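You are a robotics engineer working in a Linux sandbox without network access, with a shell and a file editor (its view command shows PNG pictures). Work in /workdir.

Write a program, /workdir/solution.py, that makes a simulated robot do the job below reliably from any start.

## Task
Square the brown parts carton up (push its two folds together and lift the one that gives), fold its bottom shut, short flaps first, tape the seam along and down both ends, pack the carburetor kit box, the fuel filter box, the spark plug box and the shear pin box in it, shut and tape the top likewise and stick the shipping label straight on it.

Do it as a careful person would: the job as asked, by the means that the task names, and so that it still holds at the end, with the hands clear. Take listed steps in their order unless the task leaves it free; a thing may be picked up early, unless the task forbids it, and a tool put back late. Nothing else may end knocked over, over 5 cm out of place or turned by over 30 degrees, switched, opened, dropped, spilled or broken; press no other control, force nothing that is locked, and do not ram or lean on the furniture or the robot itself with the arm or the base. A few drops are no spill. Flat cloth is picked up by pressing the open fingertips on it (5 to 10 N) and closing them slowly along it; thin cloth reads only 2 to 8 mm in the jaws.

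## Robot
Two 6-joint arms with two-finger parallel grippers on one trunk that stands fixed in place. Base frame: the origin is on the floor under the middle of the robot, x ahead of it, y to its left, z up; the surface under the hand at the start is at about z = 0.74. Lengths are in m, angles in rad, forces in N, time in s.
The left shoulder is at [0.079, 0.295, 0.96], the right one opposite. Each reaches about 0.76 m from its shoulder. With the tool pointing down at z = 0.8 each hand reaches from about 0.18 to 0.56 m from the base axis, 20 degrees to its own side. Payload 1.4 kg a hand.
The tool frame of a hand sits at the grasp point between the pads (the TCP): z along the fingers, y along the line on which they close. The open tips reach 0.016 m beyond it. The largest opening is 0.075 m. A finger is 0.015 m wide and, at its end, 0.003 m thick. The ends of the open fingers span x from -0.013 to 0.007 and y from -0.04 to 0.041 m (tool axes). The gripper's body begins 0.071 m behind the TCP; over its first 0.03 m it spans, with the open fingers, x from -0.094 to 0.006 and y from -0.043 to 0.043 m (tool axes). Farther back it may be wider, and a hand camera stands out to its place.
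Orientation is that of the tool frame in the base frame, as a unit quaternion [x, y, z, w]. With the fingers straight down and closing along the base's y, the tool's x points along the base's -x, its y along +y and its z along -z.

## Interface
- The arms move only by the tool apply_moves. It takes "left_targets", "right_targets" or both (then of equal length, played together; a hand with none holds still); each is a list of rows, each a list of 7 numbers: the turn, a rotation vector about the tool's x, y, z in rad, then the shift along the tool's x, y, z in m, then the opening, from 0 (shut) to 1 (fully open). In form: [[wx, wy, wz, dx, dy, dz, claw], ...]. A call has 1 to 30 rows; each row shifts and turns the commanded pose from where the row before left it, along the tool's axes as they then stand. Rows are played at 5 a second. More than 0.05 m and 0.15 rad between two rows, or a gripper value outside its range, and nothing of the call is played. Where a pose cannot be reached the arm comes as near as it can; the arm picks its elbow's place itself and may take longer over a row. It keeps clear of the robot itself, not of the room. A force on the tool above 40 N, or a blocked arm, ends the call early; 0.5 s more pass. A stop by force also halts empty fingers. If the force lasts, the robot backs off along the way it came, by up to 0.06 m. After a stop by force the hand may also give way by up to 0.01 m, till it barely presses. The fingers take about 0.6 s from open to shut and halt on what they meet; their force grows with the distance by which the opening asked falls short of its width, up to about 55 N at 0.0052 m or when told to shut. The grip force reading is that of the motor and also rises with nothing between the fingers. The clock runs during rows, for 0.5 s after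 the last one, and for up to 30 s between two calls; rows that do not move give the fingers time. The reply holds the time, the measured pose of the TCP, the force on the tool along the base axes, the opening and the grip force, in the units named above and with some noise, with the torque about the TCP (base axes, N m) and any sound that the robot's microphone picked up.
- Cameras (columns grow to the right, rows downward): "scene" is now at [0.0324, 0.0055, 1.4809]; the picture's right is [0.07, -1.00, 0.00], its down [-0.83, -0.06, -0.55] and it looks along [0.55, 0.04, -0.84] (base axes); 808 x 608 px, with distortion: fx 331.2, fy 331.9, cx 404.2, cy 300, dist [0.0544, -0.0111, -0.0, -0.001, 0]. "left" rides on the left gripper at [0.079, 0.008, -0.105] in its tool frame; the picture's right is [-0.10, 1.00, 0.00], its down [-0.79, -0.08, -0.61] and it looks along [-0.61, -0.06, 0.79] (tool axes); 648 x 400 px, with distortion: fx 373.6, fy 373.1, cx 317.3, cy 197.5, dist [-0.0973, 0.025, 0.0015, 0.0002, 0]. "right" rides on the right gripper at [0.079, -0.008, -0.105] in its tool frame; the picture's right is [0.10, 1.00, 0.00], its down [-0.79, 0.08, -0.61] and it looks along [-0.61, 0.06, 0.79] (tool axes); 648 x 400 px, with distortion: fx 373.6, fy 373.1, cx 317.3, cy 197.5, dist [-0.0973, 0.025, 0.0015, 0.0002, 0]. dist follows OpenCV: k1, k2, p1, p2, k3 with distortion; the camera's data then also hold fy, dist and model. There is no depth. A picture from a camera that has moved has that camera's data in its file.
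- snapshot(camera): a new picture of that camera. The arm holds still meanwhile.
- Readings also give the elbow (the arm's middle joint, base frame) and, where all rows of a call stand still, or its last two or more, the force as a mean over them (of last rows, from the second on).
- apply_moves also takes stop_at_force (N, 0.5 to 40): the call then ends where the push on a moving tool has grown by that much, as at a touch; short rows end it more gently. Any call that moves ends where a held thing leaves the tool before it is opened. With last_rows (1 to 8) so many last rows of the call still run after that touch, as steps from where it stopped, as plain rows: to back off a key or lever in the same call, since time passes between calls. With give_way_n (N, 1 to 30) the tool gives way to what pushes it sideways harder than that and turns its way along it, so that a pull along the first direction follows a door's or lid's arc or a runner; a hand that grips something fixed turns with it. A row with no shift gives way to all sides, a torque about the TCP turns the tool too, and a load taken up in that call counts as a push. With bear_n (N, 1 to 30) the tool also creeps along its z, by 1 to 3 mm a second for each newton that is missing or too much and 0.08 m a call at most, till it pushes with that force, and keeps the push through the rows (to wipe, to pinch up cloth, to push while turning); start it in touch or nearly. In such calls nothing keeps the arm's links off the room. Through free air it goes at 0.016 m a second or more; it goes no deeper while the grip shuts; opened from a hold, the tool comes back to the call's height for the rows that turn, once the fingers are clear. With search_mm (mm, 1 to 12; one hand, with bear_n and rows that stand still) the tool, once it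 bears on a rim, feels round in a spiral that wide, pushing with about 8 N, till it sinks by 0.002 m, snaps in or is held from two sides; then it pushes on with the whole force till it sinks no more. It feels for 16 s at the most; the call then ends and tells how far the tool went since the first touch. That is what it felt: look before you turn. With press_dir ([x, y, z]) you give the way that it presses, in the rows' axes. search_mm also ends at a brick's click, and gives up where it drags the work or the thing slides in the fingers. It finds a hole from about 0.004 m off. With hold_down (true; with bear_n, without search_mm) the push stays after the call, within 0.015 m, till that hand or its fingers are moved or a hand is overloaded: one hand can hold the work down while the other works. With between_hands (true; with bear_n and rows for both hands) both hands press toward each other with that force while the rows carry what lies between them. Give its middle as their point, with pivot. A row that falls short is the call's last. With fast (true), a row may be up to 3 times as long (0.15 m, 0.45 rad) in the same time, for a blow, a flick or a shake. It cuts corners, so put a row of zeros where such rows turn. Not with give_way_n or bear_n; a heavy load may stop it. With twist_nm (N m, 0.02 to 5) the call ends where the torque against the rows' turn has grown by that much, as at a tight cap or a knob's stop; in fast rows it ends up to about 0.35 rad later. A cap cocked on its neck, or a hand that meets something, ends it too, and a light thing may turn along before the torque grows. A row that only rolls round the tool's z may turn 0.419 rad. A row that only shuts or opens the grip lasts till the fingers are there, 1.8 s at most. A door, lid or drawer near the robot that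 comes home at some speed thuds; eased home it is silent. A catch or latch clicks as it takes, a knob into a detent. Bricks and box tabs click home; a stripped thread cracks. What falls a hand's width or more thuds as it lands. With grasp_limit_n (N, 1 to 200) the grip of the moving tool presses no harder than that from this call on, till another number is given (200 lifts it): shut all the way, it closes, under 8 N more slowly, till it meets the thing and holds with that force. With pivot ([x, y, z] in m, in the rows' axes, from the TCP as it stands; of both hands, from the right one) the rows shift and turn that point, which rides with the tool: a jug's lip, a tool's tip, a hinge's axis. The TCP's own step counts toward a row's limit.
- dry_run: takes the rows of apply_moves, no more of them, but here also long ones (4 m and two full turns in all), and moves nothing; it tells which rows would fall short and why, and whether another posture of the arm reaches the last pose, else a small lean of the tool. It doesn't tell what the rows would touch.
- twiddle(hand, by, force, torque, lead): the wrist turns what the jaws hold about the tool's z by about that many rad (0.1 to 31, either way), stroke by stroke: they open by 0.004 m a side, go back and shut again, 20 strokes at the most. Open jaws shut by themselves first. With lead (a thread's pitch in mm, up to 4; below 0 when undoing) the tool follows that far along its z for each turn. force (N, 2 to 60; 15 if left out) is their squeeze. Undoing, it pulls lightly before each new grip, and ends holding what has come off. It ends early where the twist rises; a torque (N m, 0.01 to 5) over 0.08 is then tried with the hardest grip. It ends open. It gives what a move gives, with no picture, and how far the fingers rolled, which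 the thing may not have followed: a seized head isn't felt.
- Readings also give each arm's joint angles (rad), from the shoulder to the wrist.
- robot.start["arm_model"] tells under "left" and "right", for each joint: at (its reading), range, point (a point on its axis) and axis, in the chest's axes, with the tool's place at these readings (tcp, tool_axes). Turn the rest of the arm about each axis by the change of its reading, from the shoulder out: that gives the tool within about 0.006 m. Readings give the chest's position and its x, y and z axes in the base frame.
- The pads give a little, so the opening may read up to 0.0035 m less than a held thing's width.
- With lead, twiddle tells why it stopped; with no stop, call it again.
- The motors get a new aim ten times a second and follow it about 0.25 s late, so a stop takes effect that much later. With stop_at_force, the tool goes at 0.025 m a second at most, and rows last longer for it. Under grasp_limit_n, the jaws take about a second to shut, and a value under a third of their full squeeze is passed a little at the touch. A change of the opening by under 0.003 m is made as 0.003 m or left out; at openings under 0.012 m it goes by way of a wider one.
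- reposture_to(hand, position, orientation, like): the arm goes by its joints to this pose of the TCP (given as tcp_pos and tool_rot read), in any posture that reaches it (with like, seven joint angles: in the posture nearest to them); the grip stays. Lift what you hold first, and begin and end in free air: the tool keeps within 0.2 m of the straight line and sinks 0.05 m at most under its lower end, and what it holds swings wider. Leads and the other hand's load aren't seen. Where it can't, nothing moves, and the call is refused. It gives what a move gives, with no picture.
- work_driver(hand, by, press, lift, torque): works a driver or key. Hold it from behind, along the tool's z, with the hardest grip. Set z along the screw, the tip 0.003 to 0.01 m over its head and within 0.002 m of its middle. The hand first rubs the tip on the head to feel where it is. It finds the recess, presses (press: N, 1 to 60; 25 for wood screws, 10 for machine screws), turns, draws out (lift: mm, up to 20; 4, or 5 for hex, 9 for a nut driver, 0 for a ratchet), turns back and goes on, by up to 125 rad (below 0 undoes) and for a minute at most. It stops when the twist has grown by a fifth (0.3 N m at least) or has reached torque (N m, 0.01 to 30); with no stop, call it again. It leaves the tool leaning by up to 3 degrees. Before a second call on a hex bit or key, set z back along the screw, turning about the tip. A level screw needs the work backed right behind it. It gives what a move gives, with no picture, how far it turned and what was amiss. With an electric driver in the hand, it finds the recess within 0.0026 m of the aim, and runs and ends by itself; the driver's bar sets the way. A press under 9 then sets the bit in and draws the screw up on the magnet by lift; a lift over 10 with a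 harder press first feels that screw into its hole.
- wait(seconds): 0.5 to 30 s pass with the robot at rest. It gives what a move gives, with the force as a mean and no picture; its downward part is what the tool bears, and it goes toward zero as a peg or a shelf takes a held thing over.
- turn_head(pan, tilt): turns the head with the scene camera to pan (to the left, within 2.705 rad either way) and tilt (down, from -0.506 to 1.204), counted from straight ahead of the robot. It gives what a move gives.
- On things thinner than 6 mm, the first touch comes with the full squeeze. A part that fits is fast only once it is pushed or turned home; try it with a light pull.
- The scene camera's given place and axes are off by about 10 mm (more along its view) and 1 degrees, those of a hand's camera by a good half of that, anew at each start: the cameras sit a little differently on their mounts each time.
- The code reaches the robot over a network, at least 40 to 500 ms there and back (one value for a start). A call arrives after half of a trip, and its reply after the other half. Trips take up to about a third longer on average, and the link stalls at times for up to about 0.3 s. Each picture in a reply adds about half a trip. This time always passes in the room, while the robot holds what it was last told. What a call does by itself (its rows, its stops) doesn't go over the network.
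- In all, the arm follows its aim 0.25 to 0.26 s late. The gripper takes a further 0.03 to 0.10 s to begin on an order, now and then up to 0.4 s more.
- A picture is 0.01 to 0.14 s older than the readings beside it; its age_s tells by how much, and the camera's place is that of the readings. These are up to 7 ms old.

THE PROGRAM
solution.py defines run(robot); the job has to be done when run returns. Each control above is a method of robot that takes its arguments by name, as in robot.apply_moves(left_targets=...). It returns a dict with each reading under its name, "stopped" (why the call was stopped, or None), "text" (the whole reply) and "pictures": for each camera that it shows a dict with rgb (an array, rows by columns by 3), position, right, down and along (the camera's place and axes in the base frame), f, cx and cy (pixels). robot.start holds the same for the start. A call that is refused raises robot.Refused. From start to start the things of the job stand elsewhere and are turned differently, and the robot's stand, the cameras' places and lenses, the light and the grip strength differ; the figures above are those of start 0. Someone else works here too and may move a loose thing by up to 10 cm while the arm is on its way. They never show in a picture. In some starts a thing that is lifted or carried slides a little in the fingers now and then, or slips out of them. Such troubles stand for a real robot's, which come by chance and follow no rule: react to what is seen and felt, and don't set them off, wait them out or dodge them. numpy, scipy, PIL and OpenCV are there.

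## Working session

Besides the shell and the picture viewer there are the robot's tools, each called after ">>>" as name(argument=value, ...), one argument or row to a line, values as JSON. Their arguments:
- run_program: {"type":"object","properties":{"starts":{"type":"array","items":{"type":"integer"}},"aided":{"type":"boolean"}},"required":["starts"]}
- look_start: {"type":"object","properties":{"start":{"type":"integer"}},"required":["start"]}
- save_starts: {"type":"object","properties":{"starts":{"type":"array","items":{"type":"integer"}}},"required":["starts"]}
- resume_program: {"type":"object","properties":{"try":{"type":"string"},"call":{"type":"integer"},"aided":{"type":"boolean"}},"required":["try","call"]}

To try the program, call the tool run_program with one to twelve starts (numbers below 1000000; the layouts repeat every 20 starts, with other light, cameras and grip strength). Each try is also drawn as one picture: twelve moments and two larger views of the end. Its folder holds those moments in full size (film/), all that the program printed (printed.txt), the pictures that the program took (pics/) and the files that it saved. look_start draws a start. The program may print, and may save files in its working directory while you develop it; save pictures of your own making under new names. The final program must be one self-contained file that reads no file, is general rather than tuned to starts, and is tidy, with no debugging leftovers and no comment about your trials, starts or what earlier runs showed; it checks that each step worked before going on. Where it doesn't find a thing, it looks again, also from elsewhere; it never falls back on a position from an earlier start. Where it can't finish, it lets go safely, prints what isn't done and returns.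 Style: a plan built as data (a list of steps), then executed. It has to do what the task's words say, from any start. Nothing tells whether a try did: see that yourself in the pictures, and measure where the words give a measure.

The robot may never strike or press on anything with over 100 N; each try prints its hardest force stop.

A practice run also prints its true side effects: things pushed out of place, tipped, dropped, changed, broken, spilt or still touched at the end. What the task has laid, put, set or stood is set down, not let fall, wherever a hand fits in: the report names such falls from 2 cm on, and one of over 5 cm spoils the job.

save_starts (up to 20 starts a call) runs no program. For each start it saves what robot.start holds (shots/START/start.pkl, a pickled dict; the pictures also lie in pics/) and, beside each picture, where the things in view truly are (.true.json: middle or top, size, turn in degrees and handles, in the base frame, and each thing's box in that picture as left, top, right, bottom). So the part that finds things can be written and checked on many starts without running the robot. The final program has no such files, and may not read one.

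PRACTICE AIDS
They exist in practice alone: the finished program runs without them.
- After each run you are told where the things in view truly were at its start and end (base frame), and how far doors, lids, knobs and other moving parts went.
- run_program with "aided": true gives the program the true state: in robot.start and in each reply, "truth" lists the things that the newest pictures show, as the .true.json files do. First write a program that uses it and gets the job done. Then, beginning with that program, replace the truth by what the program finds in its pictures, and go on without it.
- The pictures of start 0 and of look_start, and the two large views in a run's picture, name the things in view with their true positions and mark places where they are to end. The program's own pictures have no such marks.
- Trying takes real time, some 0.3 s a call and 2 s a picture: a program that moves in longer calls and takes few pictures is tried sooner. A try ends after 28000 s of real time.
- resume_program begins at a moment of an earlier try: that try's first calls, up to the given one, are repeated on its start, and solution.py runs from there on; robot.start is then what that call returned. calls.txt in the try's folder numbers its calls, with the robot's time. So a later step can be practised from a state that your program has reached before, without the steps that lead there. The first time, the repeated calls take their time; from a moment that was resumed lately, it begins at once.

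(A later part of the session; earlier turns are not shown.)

```bash
cd /workdir && cat src/64_flaps.py && cat dev/stub.py && cat dev/harness.py
```

```text
# ---------------------------------------------------------------------------------------------
# Folding the flaps
# ---------------------------------------------------------------------------------------------

@dataclass
class Fold:
    """A fingertip that turns a flap about its crease."""
    arm: Arm
    crease: np.ndarray
    inward: np.ndarray
    turns: dict             # the hand's bearing, tilt and roll at some angles of the flap
    grip: float
    radius: float = .055
    force: float = 4
    outward: float = 0
    at: np.ndarray = field(default_factory=TIP.copy)

    def ray(self, angle):
        return Z * cos(angle) + self.inward * sin(angle)

    def felt(self):
        """The fingertip's angle about the crease, and its distance from it."""
        offset = self.arm.point(self.at) - self.crease
        return nearest(atan(offset @ self.inward, offset[2]), 60), math.hypot(offset @ self.inward, offset[2])

    def goal(self, angle, push=NOTHING):
        return Goal(self.crease + self.radius * self.ray(angle), tool_along(angle, self.turns), self.grip, push, self.at)

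    def beside(self, inward, up, angle):
        return Goal(self.crease + self.inward * inward + Z * up, tool_along(angle, self.turns), self.grip, at=self.at)


def turn_flaps(body, folds, goal, steady=None, wiggle=NOTHING, enough=180, lead=14, most=10, tries=16):
    """Turn flaps in step, each with no more force than it needs, and tell if they got to their goals.

    With one flap alone, the other hand stays at the goal `steady` and takes up the level force.
    Beyond the angle `enough`, a flap that meets something counts as there.
    """
    goal, before, trim = np.full(len(folds), goal, float), None, NOTHING
    for _ in range(tries):
        angles, radii = np.array([fold.felt() for fold in folds]).T
        note('felt', angles, radii, [(fold.force, round(fold.outward * 10)) for fold in folds], trim)  #DEV
        stuck = np.zeros(len(folds), bool) if before is None else (
            (angles - before[0] < .3 * (before[1] - before[0])) & (before[1] - before[0] > 5))
        goal = np.where(stuck & (angles > enough), angles, goal)
        if (angles > goal - 3).all():
            return True
        stuck &= angles < enough
        targets = np.minimum(np.minimum(angles, angles.min() + lead) + lead, goal + 2)
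        sways = (1, -.7, 0) if stuck.any() and angles.max() > 50 else (0,)
        goals = {}
        for k, fold in enumerate(folds):
            fold.force = min(most, fold.force + stuck[k])
            fold.outward = float(np.clip(fold.outward + 100 * (fold.radius - radii[k]), -2.5, 2.5))
            between = (angles[k] + targets[k]) / 2
            push = fold.force * fold.ray(between + 90) + fold.outward * fold.ray(between)
            goals[fold.arm] = [fold.goal(targets[k], push + wiggle * sway * fold.arm.side) for sway in sways]
        if steady:
            other = body.other(fold.arm)
            trim = (trim + 120 * at_height(steady.place - other.point(steady.at), 0)).clip(-4, 4)
            goals[other] = [replace(steady, push=steady.push + trim - at_height(push, 0))]
        before = angles, targets
        body.move(goals, step=.012)
    return False


def short_folds(body, carton):
    bearing = carton.bearing
    return (Fold(body.left, carton.point(-.109, 0, -.008), carton.along,
                 {-45: (bearing, 42, 0), 0: (bearing, 24, 0), 25: (bearing, 25, 0), 60: (bearing, 35, 0),
                  100: (bearing, 42, 0), 145: (bearing, 30, 0)}, 1),
            Fold(body.right, carton.point(.109, 0, -.008), -carton.along,
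                 {-45: (bearing + 110, 52, 30), 0: (bearing + 122, 52, 30), 45: (bearing + 122, 48, 35),
                  90: (bearing + 142, 41, 24), 145: (bearing + 130, 28, 6)}, 0))


def fold_short_flaps(job, bends):
    """Bend the near and the far flap well past shut, so that they spring back to about level."""
    body, carton = job.body, keep_in_place(job) if job.carton.quarters else job.see_carton()
    if carton.flaps[2:].max() > 35:
        return
    folds = short_folds(body, carton)
    edges = [(fold, Carton.FLAP * sin(angle), Carton.FLAP * cos(angle) - .02, angle)
             for fold, angle in zip(folds, np.minimum(carton.flaps, 0))]
    for fold, inward, _, _ in edges:
        job.travel(fold.arm, fold.beside(inward - .04, .11, -45))
    body.move({fold.arm: [fold.beside(inward - .035, up, angle)] for fold, inward, up, angle in edges})
    body.look()  #DEV
    body.move({fold.arm: [replace(fold.beside(inward - .005, up, angle), push=2 * fold.inward)]
               for fold, inward, up, angle in edges}, step=.012)
    turn_flaps(body, folds, 45)
    body.look()  #DEV
    for fold in folds:
        fold.force = 5
    turn_flaps(body, folds, bends, wiggle=carton.across * 3, enough=min(bends) - 12)
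    body.wait(5)
    body.look()  #DEV
    body.move({fold.arm: [fold.beside(.045, .01, 90), fold.beside(.035, .05, 60), fold.beside(.015, .11, 60)]
               for fold in folds}, step=.02)
    job.park()
    job.see_carton([90, 90, *carton.flaps[2:]])


def long_folds(body, carton):
    return (Fold(body.left, carton.point(-.035, .079, -.004), -carton.across,
                 {0: (-94, 52, -7), 90: (-94, 44, -42)}, 0, .056, 6, 1),
            Fold(body.right, carton.point(-.035, -.079, -.004), carton.across,
                 {0: (carton.bearing + 110, 55, 110), 90: (carton.bearing + 110, 48, 110)}, 0, .055, 5))


def steadying(carton, left):
    """The left hand's way in to where it steadies the carton while the right long flap is folded.

    It backs up the empty carton from the side. On the packed one it holds down the near flap, which
    the boxes keep from being bent far enough to lie level by itself.
    """
    if carton.quarters:
        hold = Goal(carton.point(-.078, .028, -.006), tool(carton.bearing, 20), .2)
        return [hold.shifted(Z * .12), hold.shifted(Z * .02), replace(hold, push=-7 * Z)]
    return [left.beside(-.035, .12, 0), left.beside(-.025, .032, 0), left.beside(0, .032, 0)]


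def fold_long_flaps(job):
    """Press the long flaps shut, one after the other, until they are creased."""
    body, carton = job.body, job.see_carton()
    left, right = long_folds(body, carton)
    over, near, steady = steadying(carton, left)
    splay = min(carton.flaps[3], 0)
    job.travel(left.arm, over)
    job.travel(right.arm, right.beside(.07 * sin(splay) - .035, .12, 0))
    body.move({left.arm: [near], right.arm: [right.beside(.05 * sin(splay) - .03, .047, 0)]})
    body.move({left.arm: [steady], right.arm: [right.goal(splay)]}, step=.012)
    if not turn_flaps(body, [right], 35, steady, most=9, tries=9):
        raise Trouble('the long flap catches on the short ones')
    turn_flaps(body, [right], 87, steady)
    body.look()  #DEV
    body.move({left.arm: [near], right.arm: [right.goal(90, -8 * Z)]}, step=.012)
    pin = replace(right.goal(90, -8 * Z), place=right.arm.point())
    if carton.quarters:
        body.go(left.arm, over, left.beside(-.035, .12, 0), left.beside(-.03, .05, 0))
    body.go(left.arm, left.goal(-12), left.goal(0), step=.012)
    turn_flaps(body, [left], 87, pin)
    body.move({left.arm: [left.goal(90, -8 * Z)], right.arm: [pin]}, step=.012)
    body.wait(10)
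    body.look()  #DEV
    body.move({fold.arm: [fold.goal(60), fold.goal(30), fold.beside(.01, .11, 30)] for fold in (left, right)}, step=.02)
    job.park()
    if job.see_carton([90, 90, 53, 53]).flaps[2:].min() < 30:
        raise Trouble('a long flap is not creased')


import sys; sys.path.insert(0,'/workdir/dev'); import harness
def run(robot): harness.run(robot)
"""dev runner: logs every call, saves views with truth, checkpoints before each step"""
import sys,os,pickle,time,traceback,glob,shutil
import numpy as np, cv2
np.set_printoptions(precision=3,suppress=True,linewidth=200)
sys.path.insert(0,'/workdir/build')
import core as C
I=lambda v:','.join(str(int(round(x))) for x in v)
class S: n=0; truth={}; fresh={}; f=None; job=None; step=''; raw=[]; t=0
def log(*a): print(*a,file=S.f,flush=True)
def fmt(x):
    if isinstance(x,(tuple,list)): return '('+' '.join(map(fmt,x))+')'
    if isinstance(x,np.ndarray): return '['+(I(x.ravel()*1e3) if abs(x).max()<1.3 else ','.join(f'{v:.1f}' for v in x.ravel()))+']'
    if isinstance(x,float): return f'{x*1e3:.0f}m' if abs(x)<1 else f'{x:.1f}'
    return str(x)
def note(*a): log('    '+' '.join(map(fmt,a)))
def cstr(T):
    out=[]
    for n,t in T.items():
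        if n=='carton':
            c=np.array(t['centre'])
            if 'carton back wall' in T: c=(c+T['carton back wall']['centre'])/2
            out.append(f"C[{I(c*1e3)}]y{t['yaw']:.0f}t{t['tilt']}")
        elif 'now' in t and abs(t['now'])>1.5 and 'back wall' not in n and 'right wall' not in n: out.append(f"{''.join(w[0] for w in n.split()[1:])}{t['now']:.0f}")
    return ' '.join(sorted(out))
def take(r):
    if r.get('truth') is not None:
        S.fresh={t['name'].replace('brown parts ',''):t for t in r['truth']}; S.truth.update(S.fresh)
    S.t=r.get('t',S.t)
def true_carton(c,T=None):
    T=T or S.truth; f=np.array(T['carton']['centre']); m=(f+T['carton back wall']['centre'])/2
    c.place=C.at_height(m,.74)
    if c.quarters!=1: c.bearing=float(C.nearest(T['carton']['yaw'],-25,180))
    c.shear=T['carton left wall']['now']-90
    names=['right bottom','left bottom','front bottom','back bottom'] if c.quarters==0 else ['left top','right top','front top','back top']
    c.flaps=np.array([T[f'carton {n} flap']['now'] for n in names],float)
    return c
S.true_carton=true_carton
def carton_error(c):
    try: t=true_carton(C.replace(c)); return 'err',(c.place-t.place)[:2],round(c.bearing-t.bearing),'true',I(t.flaps)
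    except Exception: return '?'
S.carton_error=carton_error
def gun_pose(arm,hold):
    t=S.fresh.get('red tape gun')
    if not t: return None
    h=np.array(t['handles'][0]); d=np.array(t['centre'])-h; G=arm.turn()@hold.turn.T
    w=C.unit(G[:,2]-C.unit(d)*(G[:,2]@C.unit(d))); Gt=C.frame(w,d)@C.frame(C.Z,C.vec(.0937,.0177,0)).T
    return h+Gt@C.Gun.ROLLER,G
def gun_error(arm,hold):
    p=gun_pose(arm,hold); return p and (p[0]-arm.point(hold.own(C.Gun.ROLLER)))@p[1]
def true_roller(run):
    p=gun_pose(run.body.right,C.TAPING_GRIP); c=true_carton(C.replace(run.carton))
    return p and (p[0]-c.point(0,0,0))@C.spin(C.Z,c.bearing)
S.gun_error,S.true_roller=gun_error,true_roller
def box_error(b):
    t=S.truth[b.name]; return (b.place-t['centre'])[:2],round(C.nearest(b.bearing-t['yaw'],0,180))
def box_in_hand(a,b):
    t=S.truth[b.name]; return (np.array(t['centre'])-a.point())@a.turn(),'tilt',t.get('tilt'),'z',t['centre'][2],'' if b.name in S.fresh else 'stale'
def packed(job):
    c=true_carton(C.replace(job.carton)); out=[]
    for b in job.boxes:
        t=S.truth[b.name]
        if b.packed: out.append(f"{b.name[:2]} {I((np.array(t['centre'])-c.place)@C.spin(C.Z,c.bearing)*1e3-C.Z*(7.4+500*b.measures[2]))} y{C.nearest(t['yaw']-c.bearing,0,180):.0f} t{t.get('tilt')}"+('' if b.name in S.fresh else '?'))
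    return '; '.join(out)
S.box_error,S.box_in_hand,S.packed=box_error,box_in_hand,packed
def label(job):
    t=S.truth['shipping label']; c=true_carton(C.replace(job.carton))
    return 'true',(np.array(t['centre'])-c.point(0,0,0))@C.spin(C.Z,c.bearing),round(C.nearest(t['yaw']+90-c.bearing,0,180)),t.get('tilt'),'' if 'shipping label' in S.fresh else 'stale'
S.label=label
def auto(robot):
    """the checkpoint that a resumed run starts from"""
    r=robot.start; start=os.getcwd().rsplit('_',1)[1]; best=None
    if 't' in r and r['t']<.01: return None
    for f in glob.glob(f'/workdir/runs/*_{start}/marks.txt'):
        for l in open(f):
            ck,*v=l.split(); v=np.array(v,float); d=abs(v[0]-r['t'])*.002+np.abs(v[1:]-np.r_[r['left_tcp_pos'],r['right_tcp_pos']]).sum()
            if best is None or d<=best[0]: best=d,os.path.dirname(f)+'/'+ck
    return best[1]
def gaps(body,a):
    j=S.job; b=a.balls(); out=[]
    if j is None or j.label.place is None: return
    things={'leaflet':j.leaflet}
    if 'label' not in S.step or 'turn' in S.step: things.update(feeder=j.label.feeder(),label=j.label.block())
    if 'gun' not in S.step and 'tape' not in S.step: things['gun']=j.gun.block()
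    if 'box' not in S.step: things.update({x.name[:4]:x.block() for x in j.boxes if not x.packed})
    g={n:x.gap(b) for n,x in things.items() if x is not None}
    g['body']=C.body_gap(C.arm_balls(a.side,C.solve_joints(a.side,*a.aim),a.opening))+.004; g['LR']=C.ball_gap(b,body.other(a).balls())
    out=[f'{n}{v*1e3:.0f}' for n,v in g.items() if v<.008]
    if out: log('    GAP',a.name[0],*out)
def patch():
    call,look=C.Body.call,C.Body.look
    def mycall(s,name,**kw):
        S.n+=1; r=call(s,name,**kw); take(r)
        if name=='snapshot': return r
        arms=[a for a in s.arms if a.name+'_targets' in kw]
        std=('t:','left_','right_','chest','head pan','left joints allow','right joints allow','stops so far','stopped in')
        extra=' / '.join(l for l in r['text'].split('\n') if not l.startswith(std))
        def aim(a):
            p,R=a.aim
            for row in kw[a.name+'_targets']: p,R=p+R@row[3:6],R@C.from_rotvec(row[:3])
            return p,R
        old={a:a.aim for a in arms}
        for a in arms: a.aim=aim(a)
        log(f'#{S.n}',*([name] if not arms else []),*[f"{a.name[0].upper()} {I(a.point()*1e3)} e{I((np.array(r[a.name+'_tcp_pos'])-a.aim[0])*1e3)} o{a.opening*1e3:.0f}" for a in arms],(r['stopped'] or '')[:90],extra[:160],'|',cstr(S.fresh))
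        for a in arms: gaps(s,a)
        for a in arms: a.aim=old[a]
        return r
    def mylook(s,arm=None,*a,**k):
        v=look(s,arm,*a,**k); name=arm.name if arm else 'scene'; log(f'#{S.n} look {name} |',cstr(S.fresh))
        v.n=S.n; d=dict(v.__dict__); d['rgb']=cv2.imencode('.png',v.rgb)[1]
        pickle.dump(dict(view=d,truth=dict(S.fresh),all=dict(S.truth),step=S.step,errors=s.errors),open(f'v{S.n:03d}_{name}.pkl','wb'))
        return v
    C.Body.call,C.Body.look,C.note=mycall,mylook,note; C.DEV=S
def load_view(f):
    d=pickle.load(open(f,'rb')); v=C.View.__new__(C.View); v.__dict__.update(d['view']); v.rgb=cv2.imdecode(v.rgb,1); v.truth=d['truth']; v.all=d['all']; v.step=d['step']; v.errors=d['errors']; return v
def trouble(e):
    log('TROUBLE',S.k,repr(e)[:230]); log('  @',' < '.join(f'{f.name}:{f.lineno}' for f in traceback.extract_tb(e.__traceback__)[::-1][:5]))
    try: S.job.body.look()
    except Exception: pass
    if S.strict: raise RuntimeError('stop at trouble')
S.trouble=trouble
def run(robot,resume=None,stop=None,plan=None,after=None,strict=False,first=None):
    """resume: checkpoint file; stop: index of the first step that is not run"""
    C.print=lambda *a:log('  print:',' '.join(a)[:120])
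    S.f=open('log.txt','a'); patch(); take(robot.start); k=0; S.strict=strict
    if plan: C.PLAN=plan
    shutil.copy('/workdir/build/core.py','core_used.py')
    resume=resume or auto(robot)
    if resume:
        job,k,S.n,T=pickle.load(open(resume,'rb')); S.truth={**T,**S.truth}; job.body.robot=robot
        for n,x in vars(C.Job(job.body)).items(): vars(job).setdefault(n,x)
        for a in job.body.arms:
            for n,x in vars(C.Arm(a.name,a.side)).items(): vars(a).setdefault(n,x)
            if isinstance(a.load,np.ndarray): a.load=C.TAPING_GRIP.load()
        old=[a.point() for a in job.body.arms]
        if 'left_tcp_pos' in robot.start:
            for a in job.body.arms: a.read(robot.start)
        log('resumed',resume,S.n,[I((a.point()-p)*1e3) for a,p in zip(job.body.arms,old)],'|',cstr(S.fresh))
    else: job=C.Job(C.Body(robot))
    if first is not None: k=first
    S.job=job; t0=time.time(); end='done'; troubles=C.Counter(); fresh=True
    while True:
        if not fresh: r=job.body.call('wait',seconds=.5); print(f'ck{k:02d}_{S.n}.pkl',r['t'],*r['left_tcp_pos'],*r['right_tcp_pos'],file=open('marks.txt','a'))
        fresh=False; job.view=None; job.body.robot=None; pickle.dump((job,k,S.n,S.truth),open(f'ck{k:02d}_{S.n}.pkl','wb')); job.body.robot=robot
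        if k==len(C.PLAN) or (stop is not None and k>=stop): break
        S.k=k; S.step=C.PLAN[k].what; log(f'== {k} {S.step} (call {S.n}, t {S.t:.0f})')
        try: k=C.carry_out(job,k,troubles)
        except Exception as e:
            end=f'FAIL {k} {e!r}'; log(end); log('  @',' < '.join(f'{f.name}:{f.lineno}' for f in traceback.extract_tb(e.__traceback__)[::-1][:5])); break
        if k is None: end=f'FAIL {S.k}'; break
    try:
        if after and end=='done': after(job)
    except Exception as e: end=f'FAIL after: {e!r}'; log(end); log('  @',' < '.join(f'{f.name}:{f.lineno}' for f in traceback.extract_tb(e.__traceback__)[::-1][:5]))
    try: job.body.look(); job.body.call('turn_head',pan=2.6,tilt=-.5)
    except Exception: pass
    log('END',end,f't {S.t:.0f} real {time.time()-t0:.0f}')
```

```bash
cd /workdir && cat src/10_geometry.py src/20_arm.py src/40_body.py; cat dev/d.py
```

```text
"""Square a flat carton, shut and tape its bottom, pack four boxes, shut and tape its top, label it.

The job is the list PLAN at the end of this file. Lengths are in m, forces in N and angles in
degrees, except for joint angles, which are in rad. All places are in the robot's base frame.
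"""
import math
import re
from collections import Counter
from dataclasses import astuple, dataclass, field, replace
from functools import partial

import cv2
import numpy as np
from scipy.linalg import block_diag
from scipy.ndimage import binary_closing, binary_dilation, binary_erosion, binary_fill_holes
from scipy.optimize import minimize
from scipy.spatial.transform import Rotation


class Trouble(Exception):
    """A step did not go as it should."""


# ---------------------------------------------------------------------------------------------
# Geometry
# ---------------------------------------------------------------------------------------------

X, Y, Z = np.eye(3)
NOTHING = np.zeros(3)
TABLE = .74


def vec(*values):
    return np.array(values, float)


def size(v):
    return float(np.linalg.norm(v))


def unit(v):
    return v / size(v)


def sin(angle):
    return math.sin(math.radians(angle))


def cos(angle):
    return math.cos(math.radians(angle))


def atan(y, x):
    return math.degrees(math.atan2(y, x))


def heading(v):
    return atan(v[1], v[0])


def level(angle):
    """The level direction with this heading."""
    return vec(cos(angle), sin(angle), 0)


def nearest(angle, target, period=360):
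    """The angle that is equivalent to this one and nearest to the target."""
    return (angle - target + period / 2) % period - period / 2 + target


def at_height(point, z):
    return vec(point[0], point[1], z)


def from_rotvec(w):
    return cv2.Rodrigues(np.asarray(w, float))[0]


def to_rotvec(matrix):
    return Rotation.from_matrix(matrix).as_rotvec()


def spin(axis, angle):
    return from_rotvec(axis * math.radians(angle))


def blend(first, second, share):
    """The orientation part way from the first to the second."""
    return first @ from_rotvec(to_rotvec(first.T @ second) * share)


def frame(z, x):
    """Axes with this z, and with x as near to the given one as it can be."""
    z = unit(z)
    x = unit(x - z * (x @ z))
    return np.c_[x, np.cross(z, x), z]


def tool(bearing, tilt, roll=0):
    """A hand that leans from straight down toward a bearing; at roll 0 its camera is behind."""
    return spin(Z, bearing) @ spin(Y, -tilt) @ frame(-Z, -X) @ spin(Z, roll)


def tool_along(value, table):
    """The hand for a value between those of a table {value: (bearing, tilt, roll)}."""
    return tool(*[np.interp(value, list(table), column) for column in zip(*table.values())])


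@dataclass
class Block:
    """A cuboid."""
    middle: np.ndarray
    axes: np.ndarray
    half: np.ndarray

    def corners(self):
        signs = np.array([(i, j, k) for i in (-1, 1) for j in (-1, 1) for k in (-1, 1)])
        return self.middle + (signs * self.half) @ self.axes.T

    def grown(self, margin):
        return replace(self, half=self.half + margin)

    def gap(self, balls):
        """The least distance to balls, which are rows of x, y, z and radius."""
        beyond = np.abs((balls[:, :3] - self.middle) @ self.axes) - self.half
        outside = np.linalg.norm(np.maximum(beyond, 0), axis=1)
        return float((outside + np.minimum(beyond.max(1), 0) - balls[:, 3]).min())

    def floor_gap(self, other):
        """The distance between the outlines of two upright blocks, as seen from above."""
        a, b = self.corners(), other.corners()
        sides = np.c_[self.axes[:, :2], other.axes[:, :2]]
        a, b = a @ sides, b @ sides
        return float(np.maximum(a.min(0) - b.max(0), b.min(0) - a.max(0)).max())


def upright(place, bearing, length, width, height, foot=TABLE):
    return Block(at_height(place, foot + height / 2), spin(Z, bearing), vec(length, width, height) / 2)


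def ball_row(start, end, radius, count):
    return np.c_[np.linspace(start, end, count), np.full(count, radius)]


def ball_gap(a, b):
    return float((np.linalg.norm(a[:, None, :3] - b[None, :, :3], axis=2) - a[:, None, 3] - b[:, 3]).min())


# ---------------------------------------------------------------------------------------------
# The arms
# ---------------------------------------------------------------------------------------------

LOW = vec(-2.583, -1.536, .3, -1.536, .035, -2.059)
HIGH = vec(3.019, 2.059, 3.054, 1.536, 3.107, 2.059)
STIFFNESS = vec(80, 80, 80, 10, 10, 10)      # N m / rad, of the motors
FLEX = vec(.001, .0012, .0003, .013, .009, .013)   # rad / N m, behind the motors
MOST_YIELD = .094       # a hand that stays much farther behind its command counts as blocked
FLANGE = np.array([[0., 0, 1], [0, 1, 0], [-1, 0, 0]])
WIDEST = .075
TIP = vec(0, 0, .016)
FINGER_BALLS = 14
BASE_PLATE = Block(vec(0, 0, .835), np.eye(3), vec(.16, .44, .015))


def chain(side, q):
    """The TCP, the tool's axes, and a point on and the axis of each joint (side 1 is left)."""
    axes = (-side * Z, Y, Y, Y, side * Z, -side * X)
    zeros = (0, 0, math.pi / 2, 0, math.pi / 2, 0)
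    links = ((.02, 0, 0), (0, 0, .264), (.245, 0, .06), (.074, 0, 0), (0, 0, 0), (.1663, 0, -.044))
    point, turn, points, hinges = vec(.06, side * .3, .96), np.eye(3), [], []
    for angle, axis, zero, link in zip(q, axes, zeros, links):
        points.append(point)
        hinges.append(turn @ axis)
        turn = turn @ from_rotvec(axis * (angle - zero))
        point = point + turn @ link
    return point, turn @ FLANGE, np.array(points), np.array(hinges)


def solve_joints(side, point, turn):
    """The joints for a pose, regardless of their ranges. Beyond its reach the arm is stretched."""
    wrist = point - turn @ vec(.044, 0, .1663) - vec(.06, side * .3, .96)
    swing = math.atan2(wrist[1], wrist[0])
    hand = from_rotvec(-swing * Z) @ turn @ FLANGE.T
    sway, pitch = math.asin(np.clip(hand[1, 0], -1, 1)), math.atan2(-hand[2, 0], hand[0, 0])
    rest = from_rotvec(-sway * Z) @ from_rotvec(-pitch * Y) @ hand
    out = math.hypot(wrist[0], wrist[1]) - .02 - .074 * math.cos(pitch)
    up = wrist[2] + .074 * math.sin(pitch)
    upper, fore = .264, math.hypot(.245, .06)
    span = (out ** 2 + up ** 2 - upper ** 2 - fore ** 2) / (2 * upper * fore)
    bend = math.acos(np.clip(span, -1, 1))
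    shoulder = math.atan2(out, up) - math.atan2(fore * math.sin(bend), upper + fore * math.cos(bend))
    elbow = bend + math.atan2(.06, .245)
    nod = nearest(pitch - shoulder - elbow + math.pi / 2, 0, 2 * math.pi)
    return vec(-side * swing, shoulder, elbow - max(0, span - 1), nod, math.pi / 2 + side * sway,
               -side * math.atan2(rest[2, 1], rest[1, 1]))


def leeway(q):
    """How far the joints are from the ends of their ranges."""
    return float(min((q - LOW).min(), (HIGH - q).min()))


def weight_torque(side, q):
    """What the arm's own weight exerts on each joint."""
    point, turn, joints, hinges = chain(side, q)
    masses = ((1., (joints[1] + joints[2]) / 2), (.9, (joints[2] + joints[3]) / 2),
              (.4, (joints[3] + joints[4]) / 2), (.35, joints[4]), (.55, point - turn @ vec(.04, 0, .09)))
    torque = np.zeros(6)
    for n, (mass, middle) in enumerate(masses, 2):
        torque[:n] += (np.cross(middle - joints[:n], -9.81 * mass * Z) * hinges[:n]).sum(1)
    return torque


def hand_balls(opening):
    """Balls that fill a hand, in the tool frame; those of the fingers come first."""
    finger = ((0, .003, .009, .007), (-.008, .005, -.006, .011), (-.004, .007, -.026, .011),
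              (-.026, .008, -.026, .014), (-.008, .011, -.05, .015), (-.04, .011, -.048, .016),
              (-.076, .012, -.055, .017))
    balls = [(x, s * (opening / 2 + y), z, r) for x, y, z, r in finger for s in (-1, 1)]
    balls += [(x, y, -.086, .024) for x in (-.072, -.016) for y in (-.022, .022)]
    balls += [(-.044, 0, -.115, .032), (-.044, 0, -.155, .032), (.02, 0, -.108, .011),
              (.055, 0, -.12, .011), (.088, 0, -.12, .019)]
    return np.array(balls)


def arm_balls(side, q, opening, load=None):
    """Balls that fill an arm and its load. The last seven are the upper arm."""
    point, turn, joints, hinges = chain(side, q)
    hand = np.r_[hand_balls(opening), load.balls] if load else hand_balls(opening)
    motor = side * hinges[4]
    crook = joints[2] - np.cross(hinges[2], unit(joints[3] - joints[2])) * .055
    return np.r_[np.c_[point + hand[:, :3] @ turn.T, hand[:, 3]],
                 ball_row(joints[4], joints[4] + motor * .055, .032, 3),
                 ball_row(joints[3], joints[4] + motor * .04, .032, 3),
                 ball_row(joints[3], crook, .036, 8), ball_row(joints[2], joints[1], .042, 7)]


def body_gap(balls):
    """How much nearer an arm may come to the robot's base plate, the arms' feet and the head's mast."""
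    lower = balls[:-7]
    feet = np.c_[lower[:, 0] - .06, np.abs(lower[:, 1]) - .3, np.maximum(lower[:, 2] - .96, 0)]
    return min(BASE_PLATE.gap(lower) - .011, (np.linalg.norm(feet, axis=1) - lower[:, 3]).min() - .068,
               (np.hypot(balls[:, 0] + .04, balls[:, 1]) - balls[:, 3]).min() - .036)


@dataclass
class Load:
    """What a hand holds, in the tool frame: balls that fill it, its weight and where that acts."""
    balls: np.ndarray
    weight: float = 0.
    balance: np.ndarray = field(default_factory=TIP.copy)


@dataclass
class Goal:
    """The tool's point `at` is to rest at `place` and exert `push` there, bearing its load or not."""
    place: np.ndarray
    turn: np.ndarray
    grip: float = None
    push: np.ndarray = field(default_factory=NOTHING.copy)
    at: np.ndarray = field(default_factory=TIP.copy)
    bearing_load: bool = True

    def joints(self, side):
        return solve_joints(side, self.place - self.turn @ self.at, self.turn)

    def shifted(self, step, **changes):
        return replace(self, place=self.place + step, **changes)


class Arm:
    """One arm: its readings, its commanded pose, and how both differ from where it truly is."""

    def __init__(self, name, side):
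        self.name, self.side = name, side
        self.offset, self.flex = np.zeros(6), FLEX.copy()
        self.reading = self.opening = self.aim = None
        self.grip = 1.
        self.aim_known = True
        self.load = None
        self.put_back = None   # a function that sets down what the hand holds

    def read(self, reply):
        self.reading = np.delete(reply[self.name + '_joint angles'], 2)
        self.opening = reply[self.name + '_opening']

    def relax(self, reply):
        """Take the measured pose as the commanded one, as the robot does at a stop."""
        self.aim = (np.array(reply[self.name + '_tcp_pos']),
                    Rotation.from_quat(reply[self.name + '_tool_rot']).as_matrix())

    def aim_joints(self):
        return solve_joints(self.side, *self.aim)

    def torque(self):
        return STIFFNESS * (self.aim_joints() - self.reading)

    def joints(self):
        return self.reading + self.offset + self.flex * (weight_torque(self.side, self.reading) - self.torque())

    def turn(self):
        return chain(self.side, self.joints())[1]

    def point(self, at=TIP):
        point, turn = chain(self.side, self.joints())[:2]
        return point + turn @ at

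    def here(self, at=TIP, **changes):
        return Goal(self.point(at), self.turn(), at=at, **changes)

    def balls(self, q=None):
        return arm_balls(self.side, self.joints() if q is None else q, self.opening, self.load)

    def comfort(self, goal, blocks=()):
        """The least of the joints' leeway at a goal and ten times the arm's clearance there."""
        q, opening = goal.joints(self.side), WIDEST * (self.grip if goal.grip is None else goal.grip)
        balls, asked = arm_balls(self.side, q, opening), self.asked(q, goal)
        above = (balls[FINGER_BALLS:, 2] - balls[FINGER_BALLS:, 3]).min() - TABLE
        beside = body_gap(arm_balls(self.side, asked, opening)) + .012
        return min(leeway(q), leeway(asked) + .1, 10 * min(above, beside, *(block.gap(balls) for block in blocks)))

    def ease(self, goal, wanted=.2):
        """The goal, with the hand leaned outward as far as it takes to give the joints some leeway."""
        if leeway(goal.joints(self.side)) >= wanted:
            return goal
        outward = tool(heading(goal.place - vec(.06, self.side * .3, 0)), 70)[:, 2]
        axis = unit(np.cross(goal.turn[:, 2], outward))
        leaned = [replace(goal, turn=spin(axis, angle) @ goal.turn) for angle in range(0, 42, 2)]
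        return max(leaned, key=lambda each: min(wanted, leeway(each.joints(self.side))))

    def asked(self, q, goal=None):
        """The joints to ask for, so that the soft arm rests at q with its load and exerts a goal's force."""
        point, turn, joints, hinges = chain(self.side, q)
        torque = np.cross(hinges, goal.place - joints) @ goal.push if goal else np.zeros(6)
        if self.load and (not goal or goal.bearing_load):
            torque += np.cross(hinges, point + turn @ self.load.balance - joints) @ Z * self.load.weight
        if torque.any():
            torque = torque / max(1, size(chain(self.side, q + torque / STIFFNESS)[0] - point) / MOST_YIELD)
        return q - self.offset - self.flex * (weight_torque(self.side, q) - torque) + torque / STIFFNESS

    def command(self, goal):
        """The joints to ask for a goal, within what the robot allows."""
        q = self.ease(goal, .04).joints(self.side)
        if leeway(q) < -.15:
            raise Trouble(f'the {self.name} hand cannot reach there')
        q = self.asked(q, goal)
        if goal.push.any() and size(goal.place - self.point(goal.at)) < .025:
            lead = size(chain(self.side, q)[0] - chain(self.side, self.reading)[0])
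            q = self.reading + (q - self.reading) / max(1, lead / (MOST_YIELD + .004))
        return np.clip(q, LOW + .005, HIGH - .005)


# ---------------------------------------------------------------------------------------------
# Moving and looking
# ---------------------------------------------------------------------------------------------

class Body:
    """The robot, commanded in true places."""

    def __init__(self, robot):
        self.robot = robot
        self.left, self.right = self.arms = Arm('left', 1), Arm('right', -1)
        self.errors = {side: Calibration.USUAL[part] for side, part in Calibration.PART.items()}
        self.heard = ''
        for arm in self.arms:
            arm.read(robot.start)
            arm.relax(robot.start)

    def call(self, name, **arguments):
        try:
            reply = getattr(self.robot, name)(**arguments)
        except self.robot.Refused as refusal:
            raise Trouble(f'the robot refused a move ({refusal})') from refusal
        if 'left_tcp_pos' in reply:
            for arm in self.arms:
                arm.read(reply)
        self.heard += ''.join(line for line in reply['text'].splitlines() if 'heard' in line)
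        return reply

    def other(self, arm):
        return self.right if arm is self.left else self.left

    def wait(self, seconds):
        self.call('wait', seconds=seconds)

    def calibrate(self, errors):
        self.errors = errors
        for arm in self.arms:
            arm.offset, arm.flex = errors[arm.side][6:12], errors[arm.side][12:18]

    def look(self, arm=None):
        """A picture from the head, or from a hand."""
        camera = arm.name if arm else 'scene'
        view = View(self.call('snapshot', camera=camera)['pictures'][camera], arm)
        view.place, view.axes = view.pose(self.errors[view.side])
        view.robot = np.concatenate([each.balls()[:FINGER_BALLS if each is arm else None] for each in self.arms])
        return view

    def play(self, tracks, **options):
        """Send {arm: [(TCP, axes, grip), ...]} as rows."""
        count = max(map(len, tracks.values()))
        tracks = {arm: [(*arm.aim, arm.grip), *track, *track[-1:] * (count - len(track))] for arm, track in tracks.items()}
        for start in range(0, count, 30):
            parts = {arm: track[start:start + 31] for arm, track in tracks.items()}
            reply = self.call('apply_moves', **options, **{arm.name + '_targets': as_rows(part) for arm, part in parts.items()})
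            shortfalls = re.findall(r'(left|right) hand out of reach.*row (\d+).*short by ([\d.]+) m', reply['text'])
            for arm, part in parts.items():
                row = min((int(row) for _, row, _ in shortfalls), default=len(part) - 1)
                (old_point, old_turn, _), (point, turn, arm.grip) = part[row - 1:row + 1]
                short = sum(float(short) for name, _, short in shortfalls if name == arm.name)
                share = max(0, 1 - short / max(1e-6, size(point - old_point)))
                arm.aim = old_point + (point - old_point) * share, blend(old_turn, turn, share)
                if reply['stopped']:
                    arm.relax(reply)
                if reply['stopped'] or shortfalls:
                    arm.aim_known = False
            if reply['stopped']:
                raise Trouble(f'a move ended early ({reply["stopped"]})')
            if shortfalls and any(size(track[-1][0] - arm.aim[0]) > .015 for arm, track in tracks.items()):
                raise Trouble(f'the {shortfalls[0][0]} hand falls short of its goal')
            if shortfalls:
                break

    def reset_aim(self, arm):
        """In free air, give a hand its commanded pose anew, as it is only roughly known after a stop."""
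        if not arm.aim_known:
            self.call('reposture_to', hand=arm.name, position=arm.aim[0].tolist(),
                      orientation=Rotation.from_matrix(arm.aim[1]).as_quat().tolist(),
                      like=np.insert(arm.aim_joints(), 2, 0).tolist())
            arm.aim_known = True

    def move(self, goals, step=.03, swing=.12, **options):
        """Take the hands along straight lines through {arm: [goal, ...]}, in step with each other."""
        tracks = {arm: [(*arm.aim, arm.grip)] for arm in goals}
        for k in range(max(map(len, goals.values()))):
            ends, rows = {}, 1
            for arm, track in tracks.items():
                goal = goals[arm][min(k, len(goals[arm]) - 1)]
                point, turn = chain(arm.side, arm.command(goal))[:2]
                ends[arm] = point, turn, track[-1][2] if goal.grip is None else goal.grip
                rows = max(rows, math.ceil(size(point - track[-1][0]) / step),
                           math.ceil(size(to_rotvec(track[-1][1].T @ turn)) / swing))
            for arm, (point, turn, grip) in ends.items():
                old_point, old_turn, _ = tracks[arm][-1]
                tracks[arm] += [(old_point + (point - old_point) * share, blend(old_turn, turn, share), grip)
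                                for share in np.arange(1, rows + 1) / rows]
        self.play({arm: track[1:] for arm, track in tracks.items()}, **options)

    def go(self, arm, *goals, **options):
        self.move({arm: list(goals)}, **options)

    def set_grip(self, arm, grip, **options):
        self.play({arm: [(*arm.aim, grip)] * 3}, **options)

    def release(self, arm, grip):
        arm.load = arm.put_back = None
        self.set_grip(arm, grip)

    def travel(self, arm, goal, blocks=(), step=.04):
        """Take a hand through free air to a goal, by its joints and clear of everything."""
        end = arm.command(arm.ease(goal))
        grip = arm.grip if goal.grip is None else goal.grip
        route = find_route(arm, arm.aim_joints(), end, self.other(arm).balls(), blocks)
        track = []
        for a, b in zip(route, route[1:]):
            for rows in range(1, 200):
                poses = [chain(arm.side, q)[:2] for q in np.linspace(a, b, rows + 1)]
                if all(size(p[0] - q[0]) < step and np.trace(p[1].T @ q[1]) > 1 + 2 * math.cos(3.5 * step)
                       for p, q in zip(poses, poses[1:])):
                    break
            track += [(*pose, grip) for pose in poses[1:]]
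        self.play({arm: track})

    def creep(self, arm, *goals):
        """Go from goal to goal and make up for the joints' friction; returns what that adds."""
        trim = NOTHING
        for goal in goals:
            self.go(arm, goal.shifted(trim), step=.01)
            miss = goal.place - arm.point(goal.at)
            trim = (trim + .5 * miss).clip(-.012, .012)
            note('miss', miss)  #DEV
        return trim


def as_rows(track):
    return [[*map(float, to_rotvec(old_turn.T @ turn)), *map(float, (point - old_point) @ old_turn), float(grip)]
            for (old_point, old_turn, _), (point, turn, grip) in zip(track, track[1:])]


def clearance(balls, other, blocks):
    """How far an arm is from the table, the robot, the other arm and the blocks."""
    return min((balls[:, 2] - balls[:, 3]).min() - TABLE, body_gap(balls) + .015, ball_gap(balls, other) - .015,
               *(block.gap(balls) for block in blocks), 1)


def find_route(arm, start, end, other, blocks):
    """Joints to ask for, from start to end, so that the arm keeps clear, or as clear as at the two ends."""
    def room(q):
        return clearance(arm.balls(2 * q - arm.asked(q)), other, blocks)

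    ends = [(q, room(q)) for q in (start, end)]

    def shortfall(route):
        worst = 0
        for a, b in zip(route, route[1:]):
            for q in np.linspace(a, b, 3 + int(np.abs(b - a).max() / .08))[1:]:
                needed = min(.03, *(gap + .08 * max(0, np.abs(q - near).max() - .1) - .003 for near, gap in ends))
                worst = max(worst, needed - room(q))
                if worst > best[0]:
                    return worst
        return worst

    def lifted(q, rise):
        point, turn = chain(arm.side, q)[:2]
        return np.clip(solve_joints(arm.side, point + Z * rise, turn), LOW + .03, HIGH - .03)

    routes = [[start, end]]
    for rise in (.05, .1, .16, .23):
        routes += [[start, lifted((start + end) / 2, rise), end], [start, lifted(start, rise), end],
                   [start, lifted(end, rise), end], [start, lifted(start, rise), lifted(end, rise), end]]
    chance = np.random.default_rng(0)
    for _ in range(60):
        via = np.clip(lifted((start + end) / 2, .12) + chance.normal(0, .35, 6), LOW + .1, HIGH - .1)
        routes.append([start, lifted(start, .07), via, lifted(end, .07), end])
    best = (.02, None)
    for route in routes:
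        best = min(best, (shortfall(route), route), key=lambda pair: pair[0])
        if best[0] <= 0:
            break
    if best[1] is None:
        raise Trouble(f'the {arm.name} hand finds no free way')
    return best[1]


"""design helpers on the new model"""
import sys; sys.path[:0]=['/workdir/build','/workdir/dev']
from core import *
import itertools
np.set_printoptions(precision=3,suppress=True,linewidth=200)
L,R=Arm('left',1),Arm('right',-1)
def qload(side,g):
    q=g.joints(side); j,h=chain(side,q)[2:]; t=np.cross(h,g.place-j)@g.push+h@g.twist
    return q,q+t/STIFFNESS+FLEX*(t-weight_torque(side,q))
def lee(side,g): return min(map(leeway,qload(side,g)))
def B(side,g,load=None): return arm_balls(side,g.joints(side),(g.grip or 0)*WIDEST,load)
def rate(side,g,blocks=(),other=None):
    b=B(side,g); s=f'm{lee(side,g):.2f} body{body_gap(b)*1e3:.0f} tb{((b[14:,2]-b[14:,3]).min()-TABLE)*1e3:.0f}'
    if blocks: s+=f' bl{min(k.gap(b[14:]) for k in blocks)*1e3:.0f}'
    if other is not None: s+=f' LR{ball_gap(b,B(-side,other))*1e3:.0f}'
    return s
for _a in (L,R): _a.reading=np.ones(6); _a.aim=chain(_a.side,_a.reading)[:2]; _a.opening=0
def cmd(arm,g): return arm_balls(arm.side,arm.command(g),(g.grip or 0)*WIDEST)
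def yld(arm,g): return round(1e3*size(chain(arm.side,arm.command(g))[0]-chain(arm.side,g.joints(arm.side))[0]))
```

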